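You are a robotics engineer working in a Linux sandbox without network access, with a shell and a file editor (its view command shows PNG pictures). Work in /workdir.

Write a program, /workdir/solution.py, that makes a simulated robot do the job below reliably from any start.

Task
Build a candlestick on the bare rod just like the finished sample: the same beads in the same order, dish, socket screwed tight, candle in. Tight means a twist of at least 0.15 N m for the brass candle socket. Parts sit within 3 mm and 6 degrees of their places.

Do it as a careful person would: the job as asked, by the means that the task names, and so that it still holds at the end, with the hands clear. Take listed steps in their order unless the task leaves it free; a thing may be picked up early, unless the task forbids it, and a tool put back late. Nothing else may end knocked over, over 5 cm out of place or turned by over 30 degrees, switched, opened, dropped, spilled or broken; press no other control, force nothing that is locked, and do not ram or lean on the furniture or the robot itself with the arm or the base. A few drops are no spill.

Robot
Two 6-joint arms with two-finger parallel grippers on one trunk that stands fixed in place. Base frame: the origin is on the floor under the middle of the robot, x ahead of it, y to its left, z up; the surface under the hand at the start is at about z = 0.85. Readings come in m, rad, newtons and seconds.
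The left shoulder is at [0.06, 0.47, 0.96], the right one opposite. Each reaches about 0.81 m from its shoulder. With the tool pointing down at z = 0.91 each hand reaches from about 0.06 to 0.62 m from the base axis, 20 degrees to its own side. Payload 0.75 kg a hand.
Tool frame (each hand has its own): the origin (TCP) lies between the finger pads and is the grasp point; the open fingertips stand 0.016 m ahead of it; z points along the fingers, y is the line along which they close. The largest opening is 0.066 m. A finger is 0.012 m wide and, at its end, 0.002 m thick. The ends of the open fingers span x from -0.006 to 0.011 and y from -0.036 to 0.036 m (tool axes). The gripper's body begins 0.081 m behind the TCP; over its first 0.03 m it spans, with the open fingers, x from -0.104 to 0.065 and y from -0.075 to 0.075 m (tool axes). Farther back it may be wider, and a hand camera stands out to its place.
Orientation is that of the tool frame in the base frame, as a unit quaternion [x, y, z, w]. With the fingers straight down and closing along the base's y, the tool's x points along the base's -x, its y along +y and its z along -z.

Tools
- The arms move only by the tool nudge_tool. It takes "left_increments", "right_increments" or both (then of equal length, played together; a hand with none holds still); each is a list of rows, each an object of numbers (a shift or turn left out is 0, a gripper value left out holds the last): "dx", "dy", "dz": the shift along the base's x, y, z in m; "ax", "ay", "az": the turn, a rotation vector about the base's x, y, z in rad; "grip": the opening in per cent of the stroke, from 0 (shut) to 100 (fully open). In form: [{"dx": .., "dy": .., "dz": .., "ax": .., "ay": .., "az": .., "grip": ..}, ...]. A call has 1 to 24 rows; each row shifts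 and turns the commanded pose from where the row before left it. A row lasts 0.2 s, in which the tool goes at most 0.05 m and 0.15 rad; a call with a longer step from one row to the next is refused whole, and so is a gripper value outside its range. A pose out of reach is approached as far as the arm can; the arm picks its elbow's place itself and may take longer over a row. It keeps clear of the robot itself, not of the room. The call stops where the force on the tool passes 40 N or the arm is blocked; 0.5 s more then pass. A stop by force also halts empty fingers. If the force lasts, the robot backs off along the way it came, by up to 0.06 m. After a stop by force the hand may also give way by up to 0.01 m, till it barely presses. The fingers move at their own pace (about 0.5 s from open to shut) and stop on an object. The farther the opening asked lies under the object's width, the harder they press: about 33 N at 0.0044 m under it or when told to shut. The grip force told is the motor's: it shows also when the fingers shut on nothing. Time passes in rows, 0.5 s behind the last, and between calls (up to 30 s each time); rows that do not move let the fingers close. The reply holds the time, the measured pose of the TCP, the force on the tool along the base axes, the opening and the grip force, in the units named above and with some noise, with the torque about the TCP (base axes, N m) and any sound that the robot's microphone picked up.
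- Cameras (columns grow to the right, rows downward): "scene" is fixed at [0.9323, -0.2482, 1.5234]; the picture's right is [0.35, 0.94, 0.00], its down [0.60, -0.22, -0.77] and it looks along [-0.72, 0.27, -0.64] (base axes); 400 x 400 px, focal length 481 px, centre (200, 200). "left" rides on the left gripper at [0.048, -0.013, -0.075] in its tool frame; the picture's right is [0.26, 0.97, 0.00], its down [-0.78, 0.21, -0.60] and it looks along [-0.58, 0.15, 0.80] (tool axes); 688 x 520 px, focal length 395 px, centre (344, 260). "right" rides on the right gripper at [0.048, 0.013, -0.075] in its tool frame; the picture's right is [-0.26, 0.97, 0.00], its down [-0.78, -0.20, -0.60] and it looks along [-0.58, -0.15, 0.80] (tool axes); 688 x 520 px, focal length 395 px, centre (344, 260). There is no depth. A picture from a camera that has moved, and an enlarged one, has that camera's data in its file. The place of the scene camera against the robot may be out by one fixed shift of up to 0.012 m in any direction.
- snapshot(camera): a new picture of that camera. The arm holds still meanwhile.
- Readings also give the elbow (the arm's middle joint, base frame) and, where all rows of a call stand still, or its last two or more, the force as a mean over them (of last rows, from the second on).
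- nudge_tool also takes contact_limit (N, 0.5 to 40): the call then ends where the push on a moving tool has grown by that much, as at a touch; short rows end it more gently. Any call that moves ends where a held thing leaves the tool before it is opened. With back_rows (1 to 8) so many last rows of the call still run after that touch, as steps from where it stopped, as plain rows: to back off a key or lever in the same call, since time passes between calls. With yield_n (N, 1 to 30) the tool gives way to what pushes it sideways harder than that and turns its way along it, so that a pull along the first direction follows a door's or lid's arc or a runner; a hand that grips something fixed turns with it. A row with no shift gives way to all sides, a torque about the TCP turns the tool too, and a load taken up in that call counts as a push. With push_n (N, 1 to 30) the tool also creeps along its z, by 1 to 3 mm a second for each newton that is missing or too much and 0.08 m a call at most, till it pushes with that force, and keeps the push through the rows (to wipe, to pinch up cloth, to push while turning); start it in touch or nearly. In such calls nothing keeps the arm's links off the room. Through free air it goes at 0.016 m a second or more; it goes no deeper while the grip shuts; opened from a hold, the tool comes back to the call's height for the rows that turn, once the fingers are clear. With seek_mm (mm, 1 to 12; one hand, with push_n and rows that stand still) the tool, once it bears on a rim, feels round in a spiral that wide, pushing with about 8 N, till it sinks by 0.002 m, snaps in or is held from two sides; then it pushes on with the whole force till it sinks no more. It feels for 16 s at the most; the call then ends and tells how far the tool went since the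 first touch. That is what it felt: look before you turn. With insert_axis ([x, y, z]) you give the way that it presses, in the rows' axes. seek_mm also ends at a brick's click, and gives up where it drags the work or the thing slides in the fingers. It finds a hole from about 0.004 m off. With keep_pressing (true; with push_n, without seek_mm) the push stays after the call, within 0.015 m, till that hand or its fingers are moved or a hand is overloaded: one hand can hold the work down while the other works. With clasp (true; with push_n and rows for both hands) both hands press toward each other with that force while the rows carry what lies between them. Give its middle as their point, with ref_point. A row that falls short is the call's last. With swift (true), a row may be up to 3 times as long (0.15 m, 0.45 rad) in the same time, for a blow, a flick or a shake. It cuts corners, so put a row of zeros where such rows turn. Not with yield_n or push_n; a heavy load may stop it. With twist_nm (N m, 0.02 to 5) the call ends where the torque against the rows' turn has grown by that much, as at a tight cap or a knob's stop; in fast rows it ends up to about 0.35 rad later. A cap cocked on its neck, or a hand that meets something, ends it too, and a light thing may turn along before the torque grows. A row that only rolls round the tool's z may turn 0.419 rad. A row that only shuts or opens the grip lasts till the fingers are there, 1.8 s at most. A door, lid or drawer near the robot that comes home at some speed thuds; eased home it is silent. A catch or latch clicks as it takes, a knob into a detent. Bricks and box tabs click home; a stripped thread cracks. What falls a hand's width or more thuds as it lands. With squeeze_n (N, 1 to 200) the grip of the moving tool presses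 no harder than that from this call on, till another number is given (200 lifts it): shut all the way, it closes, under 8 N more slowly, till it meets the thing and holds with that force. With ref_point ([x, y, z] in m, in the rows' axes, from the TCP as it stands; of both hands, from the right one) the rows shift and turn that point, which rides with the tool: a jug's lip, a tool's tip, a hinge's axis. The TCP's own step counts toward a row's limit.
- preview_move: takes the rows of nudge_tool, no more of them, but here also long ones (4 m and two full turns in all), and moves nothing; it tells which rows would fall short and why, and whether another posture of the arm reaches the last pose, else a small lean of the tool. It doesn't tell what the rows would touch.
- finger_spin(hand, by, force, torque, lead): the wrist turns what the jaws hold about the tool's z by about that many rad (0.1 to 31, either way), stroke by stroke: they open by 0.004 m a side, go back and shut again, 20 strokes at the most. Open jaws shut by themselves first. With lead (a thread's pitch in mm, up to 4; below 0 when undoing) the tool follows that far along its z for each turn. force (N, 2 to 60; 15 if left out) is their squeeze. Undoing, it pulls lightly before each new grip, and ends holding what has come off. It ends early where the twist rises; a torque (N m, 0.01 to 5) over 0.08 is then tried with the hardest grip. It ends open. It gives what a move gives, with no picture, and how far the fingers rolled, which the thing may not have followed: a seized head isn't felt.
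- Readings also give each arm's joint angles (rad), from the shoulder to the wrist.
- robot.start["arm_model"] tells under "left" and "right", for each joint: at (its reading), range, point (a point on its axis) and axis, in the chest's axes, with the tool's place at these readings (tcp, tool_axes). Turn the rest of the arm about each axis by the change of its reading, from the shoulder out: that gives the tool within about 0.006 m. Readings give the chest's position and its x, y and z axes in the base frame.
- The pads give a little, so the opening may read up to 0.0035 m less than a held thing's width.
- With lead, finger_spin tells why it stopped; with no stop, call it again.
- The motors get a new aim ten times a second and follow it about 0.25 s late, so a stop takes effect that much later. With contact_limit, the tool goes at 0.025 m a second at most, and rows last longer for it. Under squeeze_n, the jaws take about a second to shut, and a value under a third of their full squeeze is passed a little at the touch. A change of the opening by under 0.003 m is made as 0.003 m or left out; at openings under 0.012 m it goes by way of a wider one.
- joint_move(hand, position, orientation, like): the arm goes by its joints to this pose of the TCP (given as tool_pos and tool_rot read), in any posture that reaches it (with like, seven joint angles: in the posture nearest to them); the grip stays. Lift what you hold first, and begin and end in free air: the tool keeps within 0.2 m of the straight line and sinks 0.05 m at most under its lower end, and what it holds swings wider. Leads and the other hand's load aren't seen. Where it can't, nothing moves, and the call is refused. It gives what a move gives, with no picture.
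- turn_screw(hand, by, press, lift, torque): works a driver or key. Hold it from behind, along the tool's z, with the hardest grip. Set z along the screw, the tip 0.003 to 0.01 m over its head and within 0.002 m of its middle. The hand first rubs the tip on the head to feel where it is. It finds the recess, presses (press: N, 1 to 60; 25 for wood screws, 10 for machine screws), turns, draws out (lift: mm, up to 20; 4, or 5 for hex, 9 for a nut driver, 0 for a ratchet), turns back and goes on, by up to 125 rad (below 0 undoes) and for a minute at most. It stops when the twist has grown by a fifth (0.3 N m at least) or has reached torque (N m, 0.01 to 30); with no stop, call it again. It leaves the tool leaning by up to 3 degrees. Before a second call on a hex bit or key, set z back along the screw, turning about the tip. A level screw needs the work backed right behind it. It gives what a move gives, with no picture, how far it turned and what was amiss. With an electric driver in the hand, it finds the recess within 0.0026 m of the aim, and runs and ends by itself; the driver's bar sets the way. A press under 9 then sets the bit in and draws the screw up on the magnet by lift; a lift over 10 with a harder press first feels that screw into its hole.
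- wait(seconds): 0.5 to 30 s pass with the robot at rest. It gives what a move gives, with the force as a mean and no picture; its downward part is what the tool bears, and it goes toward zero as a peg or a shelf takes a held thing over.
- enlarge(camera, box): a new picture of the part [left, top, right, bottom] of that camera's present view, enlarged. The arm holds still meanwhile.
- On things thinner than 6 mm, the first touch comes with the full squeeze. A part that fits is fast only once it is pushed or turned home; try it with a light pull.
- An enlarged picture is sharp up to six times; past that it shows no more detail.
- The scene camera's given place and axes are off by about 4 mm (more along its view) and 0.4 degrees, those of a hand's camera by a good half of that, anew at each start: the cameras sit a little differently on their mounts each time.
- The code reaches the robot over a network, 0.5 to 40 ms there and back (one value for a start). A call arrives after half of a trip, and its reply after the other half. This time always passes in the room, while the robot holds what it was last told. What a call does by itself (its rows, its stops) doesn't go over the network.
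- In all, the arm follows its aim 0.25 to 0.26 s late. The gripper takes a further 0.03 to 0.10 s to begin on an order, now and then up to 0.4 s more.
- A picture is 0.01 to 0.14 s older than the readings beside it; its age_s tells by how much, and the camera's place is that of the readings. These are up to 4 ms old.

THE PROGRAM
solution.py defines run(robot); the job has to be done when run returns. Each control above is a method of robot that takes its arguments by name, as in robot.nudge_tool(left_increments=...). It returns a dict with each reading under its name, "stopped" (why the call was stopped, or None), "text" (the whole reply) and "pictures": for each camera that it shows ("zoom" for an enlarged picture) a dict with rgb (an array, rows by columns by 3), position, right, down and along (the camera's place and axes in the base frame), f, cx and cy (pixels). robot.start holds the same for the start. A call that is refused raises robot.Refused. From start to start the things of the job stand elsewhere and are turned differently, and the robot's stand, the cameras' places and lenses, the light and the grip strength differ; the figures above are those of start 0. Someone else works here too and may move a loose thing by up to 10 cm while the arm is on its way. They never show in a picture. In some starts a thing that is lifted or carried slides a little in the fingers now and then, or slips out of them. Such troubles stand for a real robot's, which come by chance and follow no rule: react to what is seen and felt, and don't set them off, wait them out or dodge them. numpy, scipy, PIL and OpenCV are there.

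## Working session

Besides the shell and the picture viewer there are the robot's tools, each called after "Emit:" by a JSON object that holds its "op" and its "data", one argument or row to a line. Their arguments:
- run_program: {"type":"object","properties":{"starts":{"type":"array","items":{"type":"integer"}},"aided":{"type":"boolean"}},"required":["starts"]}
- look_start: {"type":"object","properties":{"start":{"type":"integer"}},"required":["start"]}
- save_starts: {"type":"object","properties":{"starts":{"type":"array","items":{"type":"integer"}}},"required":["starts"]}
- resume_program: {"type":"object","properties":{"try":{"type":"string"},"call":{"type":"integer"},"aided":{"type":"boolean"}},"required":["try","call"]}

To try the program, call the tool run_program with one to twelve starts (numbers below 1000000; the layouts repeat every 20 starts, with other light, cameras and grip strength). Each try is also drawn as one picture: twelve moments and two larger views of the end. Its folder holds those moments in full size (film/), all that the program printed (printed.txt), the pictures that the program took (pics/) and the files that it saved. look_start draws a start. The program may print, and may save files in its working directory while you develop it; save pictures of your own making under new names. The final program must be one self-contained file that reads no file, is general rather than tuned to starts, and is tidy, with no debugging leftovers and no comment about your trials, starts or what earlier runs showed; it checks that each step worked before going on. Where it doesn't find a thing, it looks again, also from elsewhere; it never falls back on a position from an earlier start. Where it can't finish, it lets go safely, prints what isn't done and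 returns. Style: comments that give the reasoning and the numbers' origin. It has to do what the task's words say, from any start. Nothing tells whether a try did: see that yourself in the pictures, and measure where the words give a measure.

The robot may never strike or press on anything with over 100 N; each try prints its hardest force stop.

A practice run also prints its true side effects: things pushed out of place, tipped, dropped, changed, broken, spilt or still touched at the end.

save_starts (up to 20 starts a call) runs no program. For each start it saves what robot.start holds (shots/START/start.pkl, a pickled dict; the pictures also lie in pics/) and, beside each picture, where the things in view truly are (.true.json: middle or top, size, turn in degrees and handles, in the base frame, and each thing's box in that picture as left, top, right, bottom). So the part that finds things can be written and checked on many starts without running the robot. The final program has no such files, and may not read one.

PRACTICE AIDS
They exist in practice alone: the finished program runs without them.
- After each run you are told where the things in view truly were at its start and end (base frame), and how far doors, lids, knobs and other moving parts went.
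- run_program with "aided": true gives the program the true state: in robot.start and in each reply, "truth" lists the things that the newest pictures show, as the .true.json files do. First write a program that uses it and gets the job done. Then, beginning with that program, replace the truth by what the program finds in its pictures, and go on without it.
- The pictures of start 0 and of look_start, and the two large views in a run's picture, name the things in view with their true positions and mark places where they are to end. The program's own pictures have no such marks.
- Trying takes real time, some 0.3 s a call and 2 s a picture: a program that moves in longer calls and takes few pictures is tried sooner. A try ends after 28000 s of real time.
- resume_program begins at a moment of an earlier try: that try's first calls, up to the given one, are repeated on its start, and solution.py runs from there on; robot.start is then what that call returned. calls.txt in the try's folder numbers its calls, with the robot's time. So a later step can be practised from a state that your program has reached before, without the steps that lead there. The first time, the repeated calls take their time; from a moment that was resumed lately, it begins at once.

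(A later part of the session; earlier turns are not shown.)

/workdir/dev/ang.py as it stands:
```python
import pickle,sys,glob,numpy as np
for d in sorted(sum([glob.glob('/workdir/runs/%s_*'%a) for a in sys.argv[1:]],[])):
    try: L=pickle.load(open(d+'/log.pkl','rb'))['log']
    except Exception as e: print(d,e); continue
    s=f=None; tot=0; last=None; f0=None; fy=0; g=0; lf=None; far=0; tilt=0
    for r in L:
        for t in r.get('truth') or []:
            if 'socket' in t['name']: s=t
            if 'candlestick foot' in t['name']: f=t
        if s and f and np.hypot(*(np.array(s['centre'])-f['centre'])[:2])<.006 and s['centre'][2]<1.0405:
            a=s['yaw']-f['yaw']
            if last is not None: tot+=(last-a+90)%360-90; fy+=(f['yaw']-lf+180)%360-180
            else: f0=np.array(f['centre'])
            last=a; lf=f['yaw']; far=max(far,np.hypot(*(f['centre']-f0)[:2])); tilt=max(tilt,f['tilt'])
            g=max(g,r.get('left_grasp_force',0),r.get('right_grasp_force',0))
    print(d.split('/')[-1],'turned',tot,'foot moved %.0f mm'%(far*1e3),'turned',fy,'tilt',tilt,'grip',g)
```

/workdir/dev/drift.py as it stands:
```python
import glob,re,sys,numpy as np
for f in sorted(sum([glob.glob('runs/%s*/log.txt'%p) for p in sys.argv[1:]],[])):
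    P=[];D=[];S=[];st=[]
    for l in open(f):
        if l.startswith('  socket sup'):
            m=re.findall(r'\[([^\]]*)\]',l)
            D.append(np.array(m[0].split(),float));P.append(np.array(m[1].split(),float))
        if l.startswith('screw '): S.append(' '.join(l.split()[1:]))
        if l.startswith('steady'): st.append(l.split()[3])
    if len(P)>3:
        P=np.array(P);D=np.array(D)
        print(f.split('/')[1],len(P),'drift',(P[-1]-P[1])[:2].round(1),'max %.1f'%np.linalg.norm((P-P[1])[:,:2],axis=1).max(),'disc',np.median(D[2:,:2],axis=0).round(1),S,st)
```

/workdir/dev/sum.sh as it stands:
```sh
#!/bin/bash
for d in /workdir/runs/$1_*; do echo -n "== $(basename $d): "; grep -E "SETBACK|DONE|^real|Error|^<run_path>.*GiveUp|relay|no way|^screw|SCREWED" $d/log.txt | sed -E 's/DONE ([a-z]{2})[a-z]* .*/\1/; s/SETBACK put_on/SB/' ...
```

Emit:
{"op": "run_program", "data": {
  "starts": [74,79,99,119,89,90,91,92,93,94,95,96],
  "aided": true
}}

```text
start 74: the program ran to its end; ended at 1073 s after 880 calls; force stops 0; side effects: none; picture: runs/046_start74/film.png
truly, at the start (base frame, m): candlestick foot middle [0.381, 0.083, 0.939], turned -90.0 degrees; teal cone bead middle [0.414, -0.27, 0.86], turned -11.0 degrees; yellow ball bead middle [0.332, 0.339, 0.863], turned -136.0 degrees; purple ring bead middle [0.483, -0.002, 0.857], turned -70.0 degrees; pink drum bead middle [0.333, 0.258, 0.861], turned -76.0 degrees; black disc bead middle [0.34, -0.039, 0.856], turned -99.0 degrees; orange spindle bead middle [0.36, 0.18, 0.86], turned -101.0 degrees; green ball bead middle [0.404, -0.101, 0.863], turned -147.0 degrees; grey drip dish middle [0.451, 0.187, 0.855], turned -76.0 degrees; finished sample candlestick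 middle [0.46, 0.3, 0.98], turned -75.0 degrees; clean paper cup middle [0.59, 0.335, 0.892], turned -95.0 degrees; clean paper cup middle [0.6, 0.24, 0.892], turned -40.0 degrees; steel plate middle [0.633, -0.453, 0.864], turned -90.0 degrees; steel plate middle [0.633, -0.452, 0.86], turned -90.0 degrees; clean paper cup middle [0.59, 0.145, 0.892], turned -125.0 degrees; red ring bead middle [0.502, 0.08, 0.857], turned -90.0 degrees
truly, at the end (base frame, m): candlestick foot middle [0.323, 0.066, 0.939], turned -90.0 degrees; teal cone bead middle [0.323, 0.066, 0.884], turned -9.0 degrees; yellow ball bead middle [0.323, 0.066, 0.907], turned -100.0 degrees; purple ring bead middle [0.323, 0.066, 0.927], turned -34.0 degrees; pink drum bead middle [0.323, 0.066, 0.945], turned -72.0 degrees; black disc bead middle [0.323, 0.066, 0.962], turned -63.0 degrees; orange spindle bead middle [0.323, 0.066, 0.978], turned -156.0 degrees; green ball bead middle [0.323, 0.066, 1.001], turned -99.0 degrees; grey drip dish middle [0.323, 0.066, 1.018], turned -136.0 degrees; cream candle middle [0.323, 0.066, 1.07], turned 15.0 degrees; brass candle socket middle [0.323, 0.066, 1.033], turned 161.0 degrees; finished sample candlestick middle [0.46, 0.3, 0.98], turned -75.0 degrees
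truly, parts that move: scale tare button slides from 0 (shut) to 2 (open) mm: -0 at the start, -0 to -0 on the way, -0 at the end
The teal bead is in place.
The yellow bead is in place.
The purple bead is in place.
The pink bead is in place.
The black bead is in place.
The orange bead is in place.
The green bead is in place.
The dish is in place.
The socket is in place.
The candle is in place.
The socket is tight: at least 0.194 N m.

start 79: the program ran to its end; ended at 1012 s after 798 calls; force stops 0; side effects: none; picture: runs/046_start79/film.png
truly, at the start (base frame, m): candlestick foot middle [0.348, -0.032, 0.939], turned -92.0 degrees; teal cone bead middle [0.276, -0.201, 0.86], turned 87.0 degrees; yellow ball bead middle [0.258, -0.059, 0.863], turned 117.0 degrees; purple ring bead middle [0.455, -0.107, 0.857], turned -76.0 degrees; pink drum bead middle [0.285, 0.213, 0.861], turned 118.0 degrees; black disc bead middle [0.288, -0.13, 0.856], turned -90.0 degrees; orange spindle bead middle [0.308, 0.079, 0.86], turned 11.0 degrees; green ball bead middle [0.449, -0.302, 0.863], turned 57.0 degrees; grey drip dish middle [0.407, 0.075, 0.855], turned -83.0 degrees; cream candle middle [0.38, -0.21, 0.896], turned -120.0 degrees; brass candle socket middle [0.345, -0.381, 0.865], turned -85.0 degrees; finished sample candlestick middle [0.415, 0.209, 0.98], turned -69.0 degrees; blue ball bead middle [0.356, -0.13, 0.863], turned -90.0 degrees; candle block middle [0.38, -0.21, 0.862], turned -120.0 degrees; red ring bead middle [0.452, -0.02, 0.857], turned -90.0 degrees; clean paper cup middle [0.54, 0.045, 0.892], turned -125.0 degrees
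truly, at the end (base frame, m): candlestick foot middle [0.348, -0.034, 0.939], turned -92.0 degrees; teal cone bead middle [0.348, -0.034, 0.884], turned 35.0 degrees; yellow ball bead middle [0.348, -0.033, 0.907], turned 108.0 degrees; purple ring bead middle [0.348, -0.034, 0.927], turned -60.0 degrees; pink drum bead middle [0.348, -0.033, 0.945], turned 156.0 degrees; black disc bead middle [0.348, -0.033, 0.962], turned -115.0 degrees; orange spindle bead middle [0.348, -0.034, 0.978], turned 31.0 degrees; green ball bead middle [0.349, -0.034, 1.001], turned 48.0 degrees; grey drip dish middle [0.348, -0.033, 1.018], turned -131.0 degrees; cream candle middle [0.348, -0.033, 1.07], turned -68.0 degrees; brass candle socket middle [0.348, -0.034, 1.033], turned -41.0 degrees; finished sample candlestick middle [0.415, 0.209, 0.98], turned -69.0 degrees; candle block middle [0.379, -0.212, 0.862], turned -120.0 degrees; blue ball bead middle [0.356, -0.13, 0.863], turned -90.0 degrees; scale tare button middle [0.544, -0.285, 0.869], slid to -0.0 (shut 0.0, open 0.002); clean paper cup middle [0.54, 0.235, 0.892], turned -95.0 degrees
truly, parts that move: scale tare button slides from 0 (shut) to 2 (open) mm: -0 at the start, -0 to -0 on the way, -0 at the end
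The teal bead is in place.
The yellow bead is in place.
The purple bead is in place.
Setback: stopped in row 5 (left hand): the held thing left the tool; the commanded pose is now the measured one.
The pink bead is in place.
The black bead is in place.
The orange bead is in place.
The green bead is in place.
The dish is in place.
The socket is in place.
Setback: it isn't where it was.
The candle is in place.
The socket is tight: at least 0.183 N m.

start 99: the program ran to its end; ended at 984 s after 781 calls; force stops 0; side effects: none; picture: runs/046_start99/film.png
truly, at the start (base frame, m): candlestick foot middle [0.348, -0.032, 0.939], turned -92.0 degrees; teal cone bead middle [0.276, -0.201, 0.86], turned 87.0 degrees; yellow ball bead middle [0.258, -0.059, 0.863], turned 117.0 degrees; purple ring bead middle [0.455, -0.107, 0.857], turned -76.0 degrees; pink drum bead middle [0.285, 0.213, 0.861], turned 118.0 degrees; black disc bead middle [0.288, -0.13, 0.856], turned -90.0 degrees; orange spindle bead middle [0.308, 0.079, 0.86], turned 11.0 degrees; green ball bead middle [0.449, -0.302, 0.863], turned 57.0 degrees; grey drip dish middle [0.407, 0.075, 0.855], turned -83.0 degrees; cream candle middle [0.38, -0.21, 0.896], turned -120.0 degrees; brass candle socket middle [0.345, -0.381, 0.865], turned -85.0 degrees; finished sample candlestick middle [0.415, 0.209, 0.98], turned -69.0 degrees; blue ball bead middle [0.356, -0.13, 0.863], turned -90.0 degrees; candle block middle [0.38, -0.21, 0.862], turned -120.0 degrees; red ring bead middle [0.452, -0.02, 0.857], turned -90.0 degrees; clean paper cup middle [0.54, 0.045, 0.892], turned -125.0 degrees
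truly, at the end (base frame, m): candlestick foot middle [0.348, -0.034, 0.939], turned -93.0 degrees; teal cone bead middle [0.347, -0.034, 0.884], turned 112.0 degrees; yellow ball bead middle [0.348, -0.035, 0.907], turned 108.0 degrees; purple ring bead middle [0.347, -0.035, 0.927], turned -69.0 degrees; pink drum bead middle [0.348, -0.034, 0.945], turned 148.0 degrees; black disc bead middle [0.348, -0.035, 0.962], turned -117.0 degrees; orange spindle bead middle [0.348, -0.035, 0.978], turned 36.0 degrees; green ball bead middle [0.348, -0.034, 1.001], turned 49.0 degrees; grey drip dish middle [0.348, -0.035, 1.018], turned -107.0 degrees; cream candle middle [0.348, -0.034, 1.07], turned -67.0 degrees; brass candle socket middle [0.348, -0.034, 1.033], turned -45.0 degrees; finished sample candlestick middle [0.415, 0.209, 0.98], turned -69.0 degrees; candle block middle [0.379, -0.21, 0.862], turned -120.0 degrees; blue ball bead middle [0.356, -0.13, 0.863], turned -90.0 degrees; scale tare button middle [0.544, -0.285, 0.869], slid to -0.0 (shut 0.0, open 0.002); clean paper cup middle [0.54, 0.235, 0.892], turned -95.0 degrees
truly, parts that move: scale tare button slides from 0 (shut) to 2 (open) mm: -0 at the start, -0 to -0 on the way, -0 at the end
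Setback: stopped in row 5 (right hand): the held thing left the tool; the commanded pose is now the measured one.
The teal bead is in place.
The yellow bead is in place.
The purple bead is in place.
The pink bead is in place.
The black bead is in place.
The orange bead is in place.
The green bead is in place.
The dish is in place.
The socket is in place.
The candle is in place.
The socket is tight: at least 0.175 N m.

start 119: the program ran to its end; ended at 1030 s after 827 calls; force stops 0; side effects: none; picture: runs/046_start119/film.png
truly, at the start (base frame, m): candlestick foot middle [0.348, -0.032, 0.939], turned -92.0 degrees; teal cone bead middle [0.276, -0.201, 0.86], turned 87.0 degrees; yellow ball bead middle [0.258, -0.059, 0.863], turned 117.0 degrees; purple ring bead middle [0.455, -0.107, 0.857], turned -76.0 degrees; pink drum bead middle [0.285, 0.213, 0.861], turned 118.0 degrees; black disc bead middle [0.288, -0.13, 0.856], turned -90.0 degrees; orange spindle bead middle [0.308, 0.079, 0.86], turned 11.0 degrees; green ball bead middle [0.449, -0.303, 0.863], turned 57.0 degrees; grey drip dish middle [0.407, 0.075, 0.855], turned -83.0 degrees; cream candle middle [0.38, -0.21, 0.896], turned -120.0 degrees; brass candle socket middle [0.344, -0.381, 0.865], turned -85.0 degrees; blue ball bead middle [0.356, -0.13, 0.863], turned -90.0 degrees; finished sample candlestick middle [0.415, 0.209, 0.98], turned -69.0 degrees; candle block middle [0.38, -0.21, 0.862], turned -120.0 degrees; red ring bead middle [0.452, -0.02, 0.857], turned -90.0 degrees; clean paper cup middle [0.54, 0.045, 0.892], turned -125.0 degrees
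truly, at the end (base frame, m): candlestick foot middle [0.324, -0.016, 0.939], turned -94.0 degrees; teal cone bead middle [0.325, -0.016, 0.884], turned 35.0 degrees; yellow ball bead middle [0.324, -0.016, 0.907], turned 133.0 degrees; purple ring bead middle [0.324, -0.016, 0.927], turned -57.0 degrees; pink drum bead middle [0.323, -0.016, 0.945], turned 161.0 degrees; black disc bead middle [0.323, -0.016, 0.962], turned -118.0 degrees; orange spindle bead middle [0.324, -0.016, 0.978], turned 34.0 degrees; green ball bead middle [0.323, -0.016, 1.001], turned 51.0 degrees; grey drip dish middle [0.324, -0.016, 1.018], turned -117.0 degrees; cream candle middle [0.324, -0.016, 1.07], turned -64.0 degrees; brass candle socket middle [0.324, -0.016, 1.033], turned -39.0 degrees; finished sample candlestick middle [0.415, 0.209, 0.98], turned -69.0 degrees; candle block middle [0.38, -0.21, 0.862], turned -120.0 degrees; blue ball bead middle [0.356, -0.13, 0.863], turned -90.0 degrees; scale tare button middle [0.544, -0.285, 0.869], slid to -0.0 (shut 0.0, open 0.002); clean paper cup middle [0.54, 0.235, 0.892], turned -95.0 degrees
truly, parts that move: scale tare button slides from 0 (shut) to 2 (open) mm: -0 at the start, -0 to -0 on the way, -0 at the end
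The teal bead is in place.
The yellow bead is in place.
Setback: stopped in row 4 (right hand): the held thing left the tool; the commanded pose is now the measured one.
The purple bead is in place.
The pink bead is in place.
The black bead is in place.
The orange bead is in place.
The green bead is in place.
The dish is in place.
The socket is in place.
Setback: it isn't where it was.
The candle is in place.
The socket is tight: at least 0.165 N m.

start 89: the program ran to its end; ended at 950 s after 752 calls; force stops 0; side effects: none; picture: runs/046_start89/film.png
truly, at the start (base frame, m): candlestick foot middle [0.303, 0.098, 0.939], turned 9.0 degrees; teal cone bead middle [0.36, -0.174, 0.86], turned -18.0 degrees; yellow ball bead middle [0.298, 0.207, 0.863], turned -8.0 degrees; purple ring bead middle [0.421, -0.015, 0.857], turned -65.0 degrees; pink drum bead middle [0.29, 0.325, 0.861], turned 28.0 degrees; black disc bead middle [0.278, -0.003, 0.856], turned -86.0 degrees; orange spindle bead middle [0.362, 0.201, 0.86], turned -97.0 degrees; green ball bead middle [0.278, -0.139, 0.863], turned -131.0 degrees; grey drip dish middle [0.438, 0.2, 0.855], turned -93.0 degrees; cream candle middle [0.277, -0.277, 0.89], turned 55.0 degrees; brass candle socket middle [0.334, -0.105, 0.865], turned -121.0 degrees; finished sample candlestick middle [0.405, 0.301, 0.98], turned -86.0 degrees; blue ball bead middle [0.356, -0.03, 0.863], turned -90.0 degrees; candle block middle [0.438, -0.12, 0.862], turned -90.0 degrees; red ring bead middle [0.452, 0.08, 0.857], turned -90.0 degrees; clean paper cup middle [0.54, 0.335, 0.892], turned -95.0 degrees
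truly, at the end (base frame, m): candlestick foot middle [0.303, 0.1, 0.939], turned 9.0 degrees; teal cone bead middle [0.303, 0.101, 0.884], turned -56.0 degrees; yellow ball bead middle [0.303, 0.101, 0.907], turned -32.0 degrees; purple ring bead middle [0.302, 0.1, 0.927], turned -17.0 degrees; pink drum bead middle [0.303, 0.1, 0.945], turned 68.0 degrees; black disc bead middle [0.303, 0.101, 0.962], turned -51.0 degrees; orange spindle bead middle [0.303, 0.101, 0.978], turned -143.0 degrees; green ball bead middle [0.303, 0.101, 1.001], turned -129.0 degrees; grey drip dish middle [0.303, 0.101, 1.018], turned 152.0 degrees; cream candle middle [0.303, 0.1, 1.07], turned 118.0 degrees; brass candle socket middle [0.303, 0.1, 1.033], turned -157.0 degrees; finished sample candlestick middle [0.405, 0.301, 0.98], turned -86.0 degrees; clean paper cup middle [0.54, 0.335, 0.892], turned -95.0 degrees; clean paper cup middle [0.55, 0.24, 0.892], turned -40.0 degrees; candle block middle [0.438, -0.12, 0.862], turned -90.0 degrees
truly, parts that move: scale tare button slides from 0 (shut) to 2 (open) mm: -0 at the start, -0 to -0 on the way, -0 at the end
The teal bead is in place.
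The yellow bead is in place.
The purple bead is in place.
The pink bead is in place.
The black bead is in place.
The orange bead is in place.
The green bead is in place.
The dish is in place.
The socket is in place.
The candle is in place.
The socket is tight: at least 0.167 N m.

start 90: the program ran to its end; ended at 993 s after 809 calls; force stops 0; side effects: none; picture: runs/046_start90/film.png
truly, at the start (base frame, m): candlestick foot middle [0.321, 0.027, 0.939], turned -89.0 degrees; teal cone bead middle [0.288, -0.163, 0.86], turned 77.0 degrees; yellow ball bead middle [0.279, 0.128, 0.863], turned -83.0 degrees; purple ring bead middle [0.442, -0.064, 0.857], turned -88.0 degrees; pink drum bead middle [0.278, 0.217, 0.861], turned -157.0 degrees; black disc bead middle [0.288, -0.089, 0.856], turned -96.0 degrees; orange spindle bead middle [0.356, 0.142, 0.86], turned -99.0 degrees; green ball bead middle [0.334, -0.334, 0.863], turned 164.0 degrees; grey drip dish middle [0.43, 0.116, 0.855], turned -82.0 degrees; cream candle middle [0.36, -0.239, 0.89], turned 130.0 degrees; brass candle socket middle [0.252, -0.248, 0.865], turned -173.0 degrees; finished sample candlestick middle [0.408, 0.247, 0.98], turned -93.0 degrees; blue ball bead middle [0.356, -0.08, 0.863], turned -90.0 degrees; candle block middle [0.438, -0.17, 0.862], turned -90.0 degrees; red ring bead middle [0.452, 0.03, 0.857], turned -90.0 degrees; clean paper cup middle [0.55, 0.19, 0.892], turned -40.0 degrees
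truly, at the end (base frame, m): candlestick foot middle [0.319, 0.029, 0.939], turned -88.0 degrees; teal cone bead middle [0.32, 0.029, 0.884], turned 114.0 degrees; yellow ball bead middle [0.319, 0.03, 0.907], turned -34.0 degrees; purple ring bead middle [0.319, 0.029, 0.927], turned -128.0 degrees; pink drum bead middle [0.319, 0.029, 0.945], turned -108.0 degrees; black disc bead middle [0.319, 0.029, 0.962], turned -53.0 degrees; orange spindle bead middle [0.32, 0.03, 0.978], turned -151.0 degrees; green ball bead middle [0.319, 0.03, 1.001], turned -121.0 degrees; grey drip dish middle [0.319, 0.03, 1.018], turned -122.0 degrees; cream candle middle [0.32, 0.029, 1.07], turned 119.0 degrees; brass candle socket middle [0.319, 0.029, 1.033], turned -157.0 degrees; finished sample candlestick middle [0.408, 0.247, 0.98], turned -93.0 degrees; candle block middle [0.438, -0.17, 0.862], turned -90.0 degrees; blue ball bead middle [0.356, -0.08, 0.863], turned -90.0 degrees; scale tare button middle [0.544, -0.235, 0.869], slid to -0.0 (shut 0.0, open 0.002)
truly, parts that move: scale tare button slides from 0 (shut) to 2 (open) mm: -0 at the start, -0 to -0 on the way, -0 at the end
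The teal bead is in place.
The yellow bead is in place.
Setback: it isn't where it was.
The purple bead is in place.
The pink bead is in place.
The black bead is in place.
The orange bead is in place.
The green bead is in place.
The dish is in place.
The socket is in place.
The candle is in place.
The socket is tight: at least 0.187 N m.

start 91: the program ran to its end; ended at 1134 s after 905 calls; force stops 0; side effects: none; picture: runs/046_start91/film.png
truly, at the start (base frame, m): candlestick foot middle [0.365, 0.063, 0.939], turned -91.0 degrees; teal cone bead middle [0.316, -0.132, 0.86], turned 136.0 degrees; yellow ball bead middle [0.409, 0.189, 0.863], turned 135.0 degrees; purple ring bead middle [0.511, -0.01, 0.857], turned -82.0 degrees; pink drum bead middle [0.331, 0.192, 0.861], turned -65.0 degrees; black disc bead middle [0.311, -0.035, 0.856], turned -90.0 degrees; orange spindle bead middle [0.303, 0.305, 0.86], turned 175.0 degrees; green ball bead middle [0.418, -0.11, 0.863], turned -169.0 degrees; grey drip dish middle [0.489, 0.17, 0.855], turned -87.0 degrees; cream candle middle [0.391, -0.273, 0.89], turned 109.0 degrees; brass candle socket middle [0.515, -0.235, 0.865], turned -159.0 degrees; blue ball bead middle [0.406, -0.03, 0.863], turned -90.0 degrees; finished sample candlestick middle [0.428, 0.297, 0.98], turned -87.0 degrees; candle block middle [0.488, -0.12, 0.862], turned -90.0 degrees; red ring bead middle [0.502, 0.08, 0.857], turned -90.0 degrees; clean paper cup middle [0.6, 0.05, 0.892], turned -80.0 degrees
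truly, at the end (base frame, m): candlestick foot middle [0.37, 0.063, 0.939], turned -96.0 degrees; teal cone bead middle [0.37, 0.063, 0.884], turned 171.0 degrees; yellow ball bead middle [0.369, 0.063, 0.907], turned 102.0 degrees; purple ring bead middle [0.369, 0.063, 0.927], turned -73.0 degrees; pink drum bead middle [0.369, 0.063, 0.945], turned -102.0 degrees; black disc bead middle [0.369, 0.063, 0.962], turned -59.0 degrees; orange spindle bead middle [0.37, 0.063, 0.978], turned -170.0 degrees; green ball bead middle [0.369, 0.063, 1.001], turned -126.0 degrees; grey drip dish middle [0.369, 0.063, 1.018], turned -142.0 degrees; cream candle middle [0.37, 0.063, 1.07], turned 105.0 degrees; brass candle socket middle [0.37, 0.063, 1.033], turned -144.0 degrees; finished sample candlestick middle [0.428, 0.297, 0.98], turned -87.0 degrees
truly, parts that move: scale tare button slides from 0 (shut) to 2 (open) mm: -0 at the start, -0 to -0 on the way, -0 at the end
The teal bead is in place.
The yellow bead is in place.
The purple bead is in place.
The pink bead is in place.
The black bead is in place.
The orange bead is in place.
The green bead is in place.
The dish is in place.
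The socket is in place.
The candle is in place.
Not confirmed: the socket is as tight as the fingers can turn it; only 0.136 N m are sure.

start 92: the program ran to its end; ended at 975 s after 801 calls; force stops 0; side effects: none; picture: runs/046_start92/film.png
truly, at the start (base frame, m): candlestick foot middle [0.338, -0.023, 0.939], turned -91.0 degrees; teal cone bead middle [0.295, -0.207, 0.86], turned 75.0 degrees; yellow ball bead middle [0.242, -0.06, 0.863], turned -91.0 degrees; purple ring bead middle [0.442, -0.136, 0.857], turned -89.0 degrees; pink drum bead middle [0.282, 0.209, 0.861], turned -26.0 degrees; black disc bead middle [0.278, -0.131, 0.856], turned -95.0 degrees; orange spindle bead middle [0.272, 0.125, 0.86], turned -58.0 degrees; green ball bead middle [0.363, -0.241, 0.863], turned -29.0 degrees; grey drip dish middle [0.377, 0.089, 0.854], turned -58.0 degrees; cream candle middle [0.345, -0.358, 0.89], turned 115.0 degrees; brass candle socket middle [0.448, -0.335, 0.865], turned 158.0 degrees; blue ball bead middle [0.356, -0.13, 0.863], turned -90.0 degrees; finished sample candlestick middle [0.41, 0.208, 0.98], turned -75.0 degrees; candle block middle [0.438, -0.22, 0.862], turned -90.0 degrees; red ring bead middle [0.452, -0.02, 0.857], turned -90.0 degrees; clean paper cup middle [0.54, 0.045, 0.892], turned -125.0 degrees
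truly, at the end (base frame, m): candlestick foot middle [0.338, -0.026, 0.939], turned -92.0 degrees; teal cone bead middle [0.338, -0.025, 0.884], turned 104.0 degrees; yellow ball bead middle [0.338, -0.026, 0.907], turned -93.0 degrees; purple ring bead middle [0.337, -0.026, 0.927], turned -130.0 degrees; pink drum bead middle [0.338, -0.026, 0.945], turned -6.0 degrees; black disc bead middle [0.337, -0.026, 0.962], turned -113.0 degrees; orange spindle bead middle [0.337, -0.026, 0.978], turned -65.0 degrees; green ball bead middle [0.337, -0.026, 1.001], turned 31.0 degrees; grey drip dish middle [0.338, -0.026, 1.018], turned -78.0 degrees; cream candle middle [0.338, -0.026, 1.07], turned -178.0 degrees; brass candle socket middle [0.338, -0.026, 1.033], turned 103.0 degrees; finished sample candlestick middle [0.41, 0.208, 0.98], turned -75.0 degrees; candle block middle [0.438, -0.22, 0.862], turned -90.0 degrees; blue ball bead middle [0.356, -0.13, 0.863], turned -90.0 degrees; scale tare button middle [0.544, -0.285, 0.869], slid to -0.0 (shut 0.0, open 0.002); clean paper cup middle [0.54, 0.235, 0.892], turned -95.0 degrees
truly, parts that move: scale tare button slides from 0 (shut) to 2 (open) mm: -0 at the start, -0 to -0 on the way, -0 at the end
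The teal bead is in place.
The yellow bead is in place.
The purple bead is in place.
Setback: stopped in row 5 (left hand): the held thing left the tool; the commanded pose is now the measured one.
The pink bead is in place.
The black bead is in place.
The orange bead is in place.
The green bead is in place.
The dish is in place.
The socket is in place.
The candle is in place.
The socket is tight: at least 0.183 N m.

start 93: the program ran to its end; ended at 931 s after 746 calls; force stops 0; side effects: none; picture: runs/046_start93/film.png
truly, at the start (base frame, m): candlestick foot middle [0.318, -0.067, 0.939], turned -21.0 degrees; teal cone bead middle [0.291, -0.279, 0.86], turned -17.0 degrees; yellow ball bead middle [0.304, 0.15, 0.863], turned 85.0 degrees; purple ring bead middle [0.444, -0.139, 0.857], turned -80.0 degrees; pink drum bead middle [0.282, 0.061, 0.861], turned 72.0 degrees; black disc bead middle [0.269, -0.18, 0.856], turned -85.0 degrees; orange spindle bead middle [0.352, 0.042, 0.86], turned -88.0 degrees; green ball bead middle [0.414, -0.363, 0.863], turned 61.0 degrees; grey drip dish middle [0.444, 0.014, 0.855], turned -88.0 degrees; cream candle middle [0.256, -0.374, 0.89], turned -108.0 degrees; brass candle socket middle [0.378, -0.297, 0.865], turned 139.0 degrees; blue ball bead middle [0.356, -0.18, 0.863], turned -90.0 degrees; finished sample candlestick middle [0.416, 0.147, 0.98], turned -79.0 degrees; candle block middle [0.438, -0.27, 0.862], turned -90.0 degrees; red ring bead middle [0.452, -0.07, 0.857], turned -90.0 degrees; clean paper cup middle [0.55, -0.1, 0.892], turned -80.0 degrees
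truly, at the end (base frame, m): candlestick foot middle [0.317, -0.068, 0.939], turned -22.0 degrees; teal cone bead middle [0.317, -0.068, 0.884], turned 68.0 degrees; yellow ball bead middle [0.316, -0.068, 0.907], turned 98.0 degrees; purple ring bead middle [0.317, -0.068, 0.927], turned -81.0 degrees; pink drum bead middle [0.317, -0.068, 0.945], turned 30.0 degrees; black disc bead middle [0.316, -0.068, 0.962], turned -25.0 degrees; orange spindle bead middle [0.317, -0.068, 0.978], turned -133.0 degrees; green ball bead middle [0.317, -0.067, 1.001], turned 60.0 degrees; grey drip dish middle [0.317, -0.067, 1.018], turned -139.0 degrees; cream candle middle [0.317, -0.067, 1.07], turned -107.0 degrees; brass candle socket middle [0.317, -0.068, 1.033], turned 179.0 degrees; blue ball bead middle [0.356, -0.18, 0.863], turned -90.0 degrees; candle block middle [0.438, -0.27, 0.862], turned -90.0 degrees; finished sample candlestick middle [0.416, 0.147, 0.98], turned -79.0 degrees; scale tare button middle [0.544, -0.335, 0.869], slid to -0.0 (shut 0.0, open 0.002)
truly, parts that move: scale tare button slides from 0 (shut) to 2 (open) mm: -0 at the start, -0 to -0 on the way, -0 at the end
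The teal bead is in place.
The yellow bead is in place.
The purple bead is in place.
The pink bead is in place.
The black bead is in place.
The orange bead is in place.
The green bead is in place.
The dish is in place.
The socket is in place.
The candle is in place.
The socket is tight: at least 0.181 N m.

start 94: the program ran to its end; ended at 956 s after 782 calls; force stops 0; side effects: none; picture: runs/046_start94/film.png
truly, at the start (base frame, m): candlestick foot middle [0.381, 0.083, 0.939], turned -90.0 degrees; teal cone bead middle [0.414, -0.27, 0.86], turned -11.0 degrees; yellow ball bead middle [0.332, 0.339, 0.863], turned -136.0 degrees; purple ring bead middle [0.483, -0.002, 0.857], turned -70.0 degrees; pink drum bead middle [0.333, 0.258, 0.861], turned -76.0 degrees; black disc bead middle [0.34, -0.039, 0.856], turned -99.0 degrees; orange spindle bead middle [0.36, 0.18, 0.86], turned -101.0 degrees; green ball bead middle [0.404, -0.101, 0.863], turned -147.0 degrees; grey drip dish middle [0.451, 0.187, 0.855], turned -76.0 degrees; cream candle middle [0.4, -0.206, 0.89], turned -45.0 degrees; brass candle socket middle [0.492, -0.237, 0.865], turned -156.0 degrees; blue ball bead middle [0.406, -0.03, 0.863], turned -90.0 degrees; finished sample candlestick middle [0.46, 0.3, 0.98], turned -75.0 degrees; candle block middle [0.488, -0.12, 0.862], turned -90.0 degrees; red ring bead middle [0.502, 0.08, 0.857], turned -90.0 degrees; clean paper cup middle [0.6, 0.05, 0.892], turned -80.0 degrees
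truly, at the end (base frame, m): candlestick foot middle [0.383, 0.083, 0.939], turned -94.0 degrees; teal cone bead middle [0.383, 0.083, 0.884], turned -8.0 degrees; yellow ball bead middle [0.384, 0.083, 0.907], turned -97.0 degrees; purple ring bead middle [0.383, 0.083, 0.927], turned -47.0 degrees; pink drum bead middle [0.384, 0.084, 0.945], turned -33.0 degrees; black disc bead middle [0.383, 0.083, 0.962], turned -125.0 degrees; orange spindle bead middle [0.383, 0.084, 0.978], turned -76.0 degrees; green ball bead middle [0.383, 0.083, 1.001], turned -136.0 degrees; grey drip dish middle [0.383, 0.083, 1.018], turned -124.0 degrees; cream candle middle [0.384, 0.084, 1.07], turned 11.0 degrees; brass candle socket middle [0.383, 0.083, 1.033], turned 153.0 degrees; finished sample candlestick middle [0.46, 0.3, 0.98], turned -75.0 degrees
truly, parts that move: scale tare button slides from 0 (shut) to 2 (open) mm: -0 at the start, -0 to -0 on the way, -0 at the end
The teal bead is in place.
The yellow bead is in place.
The purple bead is in place.
The pink bead is in place.
The black bead is in place.
The orange bead is in place.
The green bead is in place.
The dish is in place.
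The socket is in place.
The candle is in place.
The socket is tight: at least 0.187 N m.

start 95: the program ran to its end; ended at 931 s after 752 calls; force stops 0; side effects: none; picture: runs/046_start95/film.png
truly, at the start (base frame, m): candlestick foot middle [0.346, -0.036, 0.939], turned -90.0 degrees; teal cone bead middle [0.359, -0.215, 0.86], turned -1.0 degrees; yellow ball bead middle [0.242, 0.091, 0.863], turned -104.0 degrees; purple ring bead middle [0.444, -0.11, 0.857], turned -88.0 degrees; pink drum bead middle [0.271, 0.176, 0.861], turned -119.0 degrees; black disc bead middle [0.25, -0.006, 0.856], turned 87.0 degrees; orange spindle bead middle [0.309, 0.096, 0.86], turned -83.0 degrees; green ball bead middle [0.287, -0.203, 0.863], turned 97.0 degrees; grey drip dish middle [0.409, 0.089, 0.855], turned -110.0 degrees; cream candle middle [0.268, -0.147, 0.89], turned -34.0 degrees; brass candle socket middle [0.339, -0.333, 0.865], turned 165.0 degrees; blue ball bead middle [0.356, -0.13, 0.863], turned -90.0 degrees; finished sample candlestick middle [0.38, 0.207, 0.98], turned -73.0 degrees; candle block middle [0.438, -0.22, 0.862], turned -90.0 degrees; red ring bead middle [0.452, -0.02, 0.857], turned -90.0 degrees; clean paper cup middle [0.55, -0.05, 0.892], turned -80.0 degrees
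truly, at the end (base frame, m): candlestick foot middle [0.345, -0.037, 0.939], turned -91.0 degrees; teal cone bead middle [0.345, -0.037, 0.884], turned 61.0 degrees; yellow ball bead middle [0.345, -0.037, 0.907], turned -116.0 degrees; purple ring bead middle [0.345, -0.037, 0.927], turned -76.0 degrees; pink drum bead middle [0.345, -0.037, 0.945], turned -119.0 degrees; black disc bead middle [0.345, -0.037, 0.962], turned 58.0 degrees; orange spindle bead middle [0.345, -0.037, 0.978], turned -78.0 degrees; green ball bead middle [0.345, -0.037, 1.001], turned 64.0 degrees; grey drip dish middle [0.346, -0.037, 1.018], turned -162.0 degrees; cream candle middle [0.345, -0.038, 1.07], turned -34.0 degrees; brass candle socket middle [0.345, -0.037, 1.033], turned -158.0 degrees; finished sample candlestick middle [0.38, 0.207, 0.98], turned -73.0 degrees; candle block middle [0.438, -0.22, 0.862], turned -90.0 degrees; blue ball bead middle [0.356, -0.13, 0.863], turned -90.0 degrees; scale tare button middle [0.544, -0.285, 0.869], slid to -0.0 (shut 0.0, open 0.002); clean paper cup middle [0.54, 0.235, 0.892], turned -95.0 degrees
truly, parts that move: scale tare button slides from 0 (shut) to 2 (open) mm: -0 at the start, -0 to -0 on the way, -0 at the end
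The teal bead is in place.
The yellow bead is in place.
The purple bead is in place.
The pink bead is in place.
The black bead is in place.
The orange bead is in place.
The green bead is in place.
The dish is in place.
The socket is in place.
The candle is in place.
The socket is tight: at least 0.178 N m.

start 96: the program ran to its end; ended at 1052 s after 873 calls; force stops 0; side effects: none; picture: runs/046_start96/film.png
truly, at the start (base frame, m): candlestick foot middle [0.375, -0.027, 0.939], turned -97.0 degrees; teal cone bead middle [0.43, -0.305, 0.86], turned 54.0 degrees; yellow ball bead middle [0.309, 0.089, 0.863], turned -88.0 degrees; purple ring bead middle [0.496, -0.099, 0.857], turned -5.0 degrees; pink drum bead middle [0.31, 0.205, 0.861], turned 89.0 degrees; black disc bead middle [0.331, -0.137, 0.856], turned 73.0 degrees; orange spindle bead middle [0.404, 0.083, 0.86], turned -84.0 degrees; green ball bead middle [0.332, -0.318, 0.863], turned -110.0 degrees; grey drip dish middle [0.479, 0.054, 0.855], turned -97.0 degrees; cream candle middle [0.456, -0.405, 0.89], turned -156.0 degrees; brass candle socket middle [0.353, -0.232, 0.865], turned -45.0 degrees; finished sample candlestick middle [0.409, 0.192, 0.98], turned -97.0 degrees; blue ball bead middle [0.406, -0.13, 0.863], turned -90.0 degrees; red ring bead middle [0.502, -0.02, 0.857], turned -90.0 degrees; candle block middle [0.488, -0.22, 0.862], turned -90.0 degrees; clean paper cup middle [0.59, 0.235, 0.892], turned -95.0 degrees
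truly, at the end (base frame, m): candlestick foot middle [0.375, -0.028, 0.939], turned -97.0 degrees; teal cone bead middle [0.374, -0.028, 0.884], turned 117.0 degrees; yellow ball bead middle [0.374, -0.028, 0.907], turned -100.0 degrees; purple ring bead middle [0.374, -0.028, 0.927], turned 8.0 degrees; pink drum bead middle [0.375, -0.028, 0.945], turned 38.0 degrees; black disc bead middle [0.374, -0.028, 0.962], turned 117.0 degrees; orange spindle bead middle [0.375, -0.027, 0.978], turned -139.0 degrees; green ball bead middle [0.375, -0.028, 1.001], turned -46.0 degrees; grey drip dish middle [0.375, -0.028, 1.018], turned -105.0 degrees; cream candle middle [0.375, -0.027, 1.07], turned -74.0 degrees; brass candle socket middle [0.375, -0.028, 1.033], turned -36.0 degrees; finished sample candlestick middle [0.409, 0.192, 0.98], turned -97.0 degrees; candle block middle [0.488, -0.22, 0.862], turned -90.0 degrees; blue ball bead middle [0.406, -0.13, 0.863], turned -90.0 degrees
truly, parts that move: scale tare button slides from 0 (shut) to 2 (open) mm: -0 at the start, -0 to -0 on the way, -0 at the end
The teal bead is in place.
The yellow bead is in place.
The purple bead is in place.
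The pink bead is in place.
The black bead is in place.
The orange bead is in place.
The green bead is in place.
The dish is in place.
The socket is in place.
The candle is in place.
The socket is tight: at least 0.154 N m.
```

```bash
cd /workdir; bash dev/sum.sh 046; python3 dev/ang.py 046; python3 dev/drift.py 046 2>&1 | tail -14; grep -E "^pick candle" runs/046_start{79,99,119}/log.txt
```

```text
== 046_start119: te;ye;SB ('purple',) stopped in row 4 (right hand): the held thing left the tool; the commanded pose is now the measured one 157;pu;pi;bl;or;gr;di;screw right tilt 0.30 1.3 -1.3;SCREWED 0.165 level 0.0;so;SB ('candle',) it isn't where it was 785;ca;real 2009 s cpu 22;

== 046_start74: te;ye;pu;pi;bl;or;gr;di;screw left tilt 0.00 1.4 -1.4;SCREWED 0.194 level 0.0;so;ca;real 2143 s cpu 24;

== 046_start79: te;ye;pu;SB ('pink',) stopped in row 5 (left hand): the held thing left the tool; the commanded pose is now the measured one 206;pi;bl;or;gr;di;screw right tilt 0.30 1.3 -1.3;SCREWED 0.183 level 0.0;so;SB ('candle',) it isn't where it was 760;ca;real 1990 s cpu 23;

== 046_start89: te;ye;pu;pi;bl;or;gr;di;screw left tilt 0.00 1.4 -1.4;SCREWED 0.167 level 0.0;so;ca;real 1892 s cpu 21;

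== 046_start90: te;ye;SB ('purple',) it isn't where it was 165;pu;pi;bl;or;gr;di;screw left tilt 0.00 1.4 -1.4;SCREWED 0.187 level 0.0;so;ca;real 1881 s cpu 22;

== 046_start91: te;ye;pu;pi;bl;or;gr;di;screw left tilt 0.00 1.4 -1.4;SCREWED 0.136 level 0.0;so;ca;real 2359 s cpu 22;

Not confirmed: the socket is as tight as the fingers can turn it; only 0.136 N m are sure.
== 046_start92: te;ye;pu;SB ('pink',) stopped in row 5 (left hand): the held thing left the tool; the commanded pose is now the measured one 194;pi;bl;or;gr;di;screw right tilt 0.30 1.3 -1.3;SCREWED 0.183 level 0.0;so;ca;real 1938 s cpu 22;

== 046_start93: te;ye;pu;pi;bl;or;gr;di;screw right tilt 0.00 1.4 -1.4;SCREWED 0.181 level 0.0;so;ca;real 1820 s cpu 21;

== 046_start94: te;ye;pu;pi;bl;or;gr;di;screw left tilt 0.00 1.4 -1.4;SCREWED 0.187 level 0.0;so;ca;real 1931 s cpu 21;

== 046_start95: te;ye;pu;pi;bl;or;gr;di;screw right tilt 0.30 1.4 -1.4;SCREWED 0.178 level 0.0;so;ca;real 1832 s cpu 21;

== 046_start96: te;ye;pu;pi;bl;or;gr;di;screw right tilt 0.45 1.2 -1.2;SCREWED 0.154 level 0.0;so;ca;real 2197 s cpu 23;

== 046_start99: SB ('teal',) stopped in row 5 (right hand): the held thing left the tool; the commanded pose is now the measured one 80;te;ye;pu;pi;bl;or;gr;di;screw right tilt 0.30 1.3 -1.3;SCREWED 0.175 level 0.0;so;ca;real 1962 s cpu 22;

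046_start119 turned 2194.0 foot moved 3 mm turned -2.0 tilt 0 grip 26.1
046_start74 turned 2203.0 foot moved 1 mm turned -1.0 tilt 1 grip 24.9
046_start79 turned 2195.0 foot moved 2 mm turned 0.0 tilt 0 grip 33.6
046_start89 turned 2196.0 foot moved 3 mm turned 0.0 tilt 0 grip 33.8
046_start90 turned 2196.0 foot moved 2 mm turned 1.0 tilt 0 grip 28.9
046_start91 turned 2208.0 foot moved 5 mm turned -5.0 tilt 0 grip 22.9
046_start92 turned 2196.0 foot moved 3 mm turned -1.0 tilt 0 grip 25.6
046_start93 turned 2192.0 foot moved 1 mm turned -1.0 tilt 0 grip 33.7
046_start94 turned 2199.0 foot moved 2 mm turned -4.0 tilt 0 grip 33.8
046_start95 turned 2193.0 foot moved 1 mm turned -1.0 tilt 0 grip 33.7
046_start96 turned 2207.0 foot moved 2 mm turned 0.0 tilt 0 grip 23.8
046_start99 turned 2196.0 foot moved 3 mm turned -1.0 tilt 0 grip 32.9
046_start119 20 drift [-0.1 -3.1] max 3.5 disc [0.2 0.2] ['right tilt 0.30 1.3 -1.3'] ['1.37']
046_start74 23 drift [ 1.  -0.1] max 1.4 disc [0.5 0.2] ['left tilt 0.00 1.4 -1.4'] ['1.37']
046_start79 20 drift [ 0.4 -2.2] max 2.3 disc [0.3 0. ] ['right tilt 0.30 1.3 -1.3'] ['1.37']
046_start89 19 drift [0.9 1.8] max 2.7 disc [0.6 1. ] ['left tilt 0.00 1.4 -1.4'] ['1.37']
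046_start90 19 drift [-1.2  0.9] max 2.4 disc [0.4 0.7] ['left tilt 0.00 1.4 -1.4'] ['1.37']
046_start91 26 drift [ 4.2 -0.5] max 4.2 disc [0.4 0.2] ['left tilt 0.00 1.4 -1.4'] ['1.37']
046_start92 20 drift [ 0.2 -2.7] max 3.0 disc [ 0.1 -0.1] ['right tilt 0.30 1.3 -1.3'] ['1.37']
046_start93 18 drift [-0.4 -0.7] max 1.3 disc [-0.4 -0.2] ['right tilt 0.00 1.4 -1.4'] ['1.37']
046_start94 20 drift [ 2.2 -0.4] max 2.3 disc [ 0.  -0.6] ['left tilt 0.00 1.4 -1.4'] ['1.37']
046_start95 19 drift [-0.6 -0.9] max 1.1 disc [ 0.3 -0.3] ['right tilt 0.30 1.4 -1.4'] ['1.37']
046_start96 28 drift [ 0.  -1.7] max 1.9 disc [-0.1 -0. ] ['right tilt 0.45 1.2 -1.2'] ['1.37']
046_start99 20 drift [-0.3 -2.5] max 2.6 disc [-0.6  0.3] ['right tilt 0.30 1.3 -1.3'] ['1.37']
runs/046_start79/log.txt:pick candle right yaw 0.08 tilt 0.60 [ 379.4 -210.4  890. ] (array([4.9, 0.1, 6.6]), np.float64(0.75)) 1 miss 0.66
runs/046_start79/log.txt:pick candle right yaw 0.07 tilt 0.60 [ 384.3 -210.3  896.6] (array([ 1.7,  0.2, -0.8]), np.float64(0.98)) 1 miss 0.66
runs/046_start99/log.txt:pick candle right yaw 0.08 tilt 0.60 [ 385.9 -211.2  895.4] (array([-1.5,  0. ,  1.1]), np.float64(0.75)) 1 miss 0.67
runs/046_start119/log.txt:pick candle right yaw 0.08 tilt 0.60 [ 381.  -212.2  890. ] (array([3.3, 0.4, 7. ]), np.float64(0.74)) 1 miss 0.91
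runs/046_start119/log.txt:pick candle right yaw 0.07 tilt 0.60 [ 385.1 -211.7  896.4] (array([-0.5,  0.1,  0.5]), np.float64(0.75)) 1 miss 0.9
```

```bash
cd /workdir && sed -n '/^steady/,/SCREWED/p' runs/046_start91/log.txt | tail -50 | cut -c1-220; cat dev/ang.py
```

```text
  twist/Fz -0 2 2 2 1 -2 0 2 2 | 12 13 7 14 11 6 17 16 17 sure -0.019 
  end [ 0.4 -0.5 -0.3] Fz 17 T 0.06 w 26.9 [0.366, 0.063, 1.035] -91.0 0 118.0
  socket sup 1.00 seen 1.00 [ 0.5  1.1 -0.4] [ 364.8   63.1 1034.3]
  twist/Fz -4 1 0 0 1 -0 -2 -1 -3 | 4 3 6 12 2 4 14 15 13 sure -0.033 
  end [-0.3  0.3 -0.5] Fz 13 T 0.02 w 26.9 [0.366, 0.064, 1.035] -91.0 0 318.0
  socket sup 0.99 seen 1.00 [ 0.7  0.1 -0.4] [ 364.2   63.7 1033.9]
  twist/Fz 1 -2 -1 2 3 4 1 2 -0 | 1 14 11 13 8 11 13 -0 5 sure -0.014 
  end [-0.1 -0.5 -1.5] Fz 5 T 0.04 w 26.9 [0.366, 0.064, 1.034] -91.0 0 157.0
  socket sup 0.98 seen 1.00 [ 0.   0.7 -0.6] [ 364.6   63.6 1033.2]
  twist/Fz 1 -1 -3 3 -2 0 -2 -2 1 | 4 16 16 16 15 2 14 15 14 sure -0.033 
  end [ 0.1  0.2 -1.7] Fz 14 T 0.05 w 26.9 [0.366, 0.064, 1.034] -91.0 0 357.0
  socket sup 1.00 seen 1.00 [ 0.6  0.3 -0.3] [ 364.6   63.5 1032.9]
  twist/Fz 5 2 -1 2 -1 -1 0 1 -0 | 2 7 8 14 8 14 1 9 14 sure -0.019 
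  end [ 0.3  0.1 -1.3] Fz 14 T 0.04 w 26.9 [0.366, 0.064, 1.033] -91.0 0 197.0
  socket sup 1.00 seen 1.00 [ 0.4  0.3 -0.5] [ 364.8   63.6 1032.4]
  twist/Fz 2 -1 1 1 1 1 0 0 6 | 16 12 14 16 13 10 15 13 1 sure -0.014 
  end [ 0.2  0.2 -2.2] Fz 1 T 0.10 w 26.9 [0.366, 0.064, 1.033] -91.0 0 37.0
  socket sup 0.99 seen 1.00 [ 0.7  0.1 -0.5] [ 364.8   63.5 1032. ]
  twist/Fz -1 8 11 | 11 16 10 sure 0.038 
  end [ 0.7 -0.3 -2.2] Fz 10 T 0.15 w 26.7 [0.366, 0.064, 1.033] -91.0 0 349.0
  socket sup 0.99 seen 1.00 [-0.1  0.4 -0. ] [ 364.7   63.7 1032. ]
  twist/Fz 16 14 11 13 11 13 14 15 16 11 12 7 | -0 0 -0 0 -5 -1 6 7 -10 -5 -1 6 sure 0.113 
  end [-1.2 -0.3 -0. ] Fz 6 T 0.11 w 26.9 [0.366, 0.064, 1.033] -91.0 0 333.0
  socket sup 1.00 seen 1.00 [ 1.1  0.4 -0.1] [ 364.9   63.7 1031.9]
  twist/Fz 10 5 14 14 11 9 8 16 16 12 18 13 | 9 8 5 5 0 1 3 6 3 11 7 0 sure 0.116 
  end [ 1.9 -0.1 -1.5] Fz 0 T 0.17 w 26.9 [0.366, 0.064, 1.033] -92.0 0 330.0
  socket sup 0.98 seen 1.00 [-1.3  0.3  0.2] [ 364.6   63.7 1032.2]
  twist/Fz 4 12 9 12 9 15 16 16 9 16 11 18 | -3 -1 -8 5 -6 -0 0 0 -0 -3 -5 -5 sure 0.116 
  end [0.  0.7 1.1] Fz -5 T 0.22 w 26.9 [0.366, 0.064, 1.033] -92.0 0 327.0
  socket sup 0.99 seen 1.00 [ 0.5 -0.3  0.1] [ 364.7   63.8 1032.2]
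  twist/Fz 13 13 6 9 8 9 11 16 17 12 22 14 | 7 1 13 0 10 6 -0 11 0 7 -0 2 sure 0.136 
  end [ 2.3 -0.3 -0.3] Fz 2 T 0.18 w 26.9 [0.367, 0.064, 1.033] -93.0 0 325.0
  socket sup 1.00 seen 1.00 [-0.6 -0.2 -0.4] [ 365.4   63.4 1031.8]
  twist/Fz 12 12 9 9 9 8 8 12 10 17 18 13 | -5 4 0 -1 -1 -1 -2 0 -8 -1 5 1 sure 0.118 
  end [0.4 0.2 0.3] Fz 1 T 0.17 w 26.9 [0.367, 0.064, 1.033] -93.0 0 322.0
  socket sup 1.00 seen 1.00 [-0.2  0.1  0.2] [ 365.6   63.5 1032. ]
  twist/Fz 11 15 18 15 9 8 8 9 11 16 17 18 | -0 1 4 -0 5 1 7 6 7 5 7 8 sure 0.123 
  end [ 2.7 -0.5  0.1] Fz 8 T 0.22 w 26.7 [0.368, 0.064, 1.033] -94.0 0 319.0
  socket sup 0.99 seen 1.00 [-1.3 -0.1 -0.1] [ 365.9   63.4 1031.9]
  twist/Fz 15 11 20 13 13 12 10 12 12 11 15 20 | 3 -3 1 -9 -3 -7 -0 1 -1 0 -2 -2 sure 0.120 
  end [0.  0.5 1.6] Fz -2 T 0.24 w 26.7 [0.367, 0.064, 1.033] -94.0 0 317.0
  socket sup 1.00 seen 1.00 [0.3 0.2 0.1] [ 365.6   63.7 1032. ]
  twist/Fz 9 10 13 11 19 17 12 12 9 8 13 15 | 3 -0 8 -2 1 0 3 1 -1 7 4 -1 sure 0.125 
  end [ 1.1 -1.2  0.9] Fz -1 T 0.19 w 26.9 [0.369, 0.063, 1.033] -96.0 0 315.0
  socket sup 0.98 seen 1.00 [ 1.5 -0.5 -0.1] [ 367.7   62.6 1031.9]
  twist/Fz 15 13 8 11 10 19 13 12 9 1 7 4 | 4 1 -5 3 -6 5 -4 2 -6 -6 -4 -0 sure 0.110 
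  end [0.  0.1 2.8] Fz -0 T 0.08 w 26.9 [0.369, 0.063, 1.033] -97.0 0 313.0
  socket sup 1.00 seen 1.00 [ 1.2 -0.9 -0.1] [ 367.8   62.4 1031.7]
   steadier [323.2  44.8 886.3] [-0.1  1.6 20.2]
SCREWED 0.136 level 0.0
import pickle,sys,glob,numpy as np
for d in sorted(sum([glob.glob('/workdir/runs/%s_*'%a) for a in sys.argv[1:]],[])):
    try: L=pickle.load(open(d+'/log.pkl','rb'))['log']
    except Exception as e: print(d,e); continue
    s=f=None; tot=0; last=None; f0=None; fy=0; g=0; lf=None; far=0; tilt=0
    for r in L:
        for t in r.get('truth') or []:
            if 'socket' in t['name']: s=t
            if 'candlestick foot' in t['name']: f=t
        if s and f and np.hypot(*(np.array(s['centre'])-f['centre'])[:2])<.006 and s['centre'][2]<1.0405:
            a=s['yaw']-f['yaw']
            if last is not None: tot+=(last-a+90)%360-90; fy+=(f['yaw']-lf+180)%360-180
            else: f0=np.array(f['centre'])
            last=a; lf=f['yaw']; far=max(far,np.hypot(*(f['centre']-f0)[:2])); tilt=max(tilt,f['tilt'])
            g=max(g,r.get('left_grasp_force',0),r.get('right_grasp_force',0))
    print(d.split('/')[-1],'turned',tot,'foot moved %.0f mm'%(far*1e3),'turned',fy,'tilt',tilt,'grip',g)
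```

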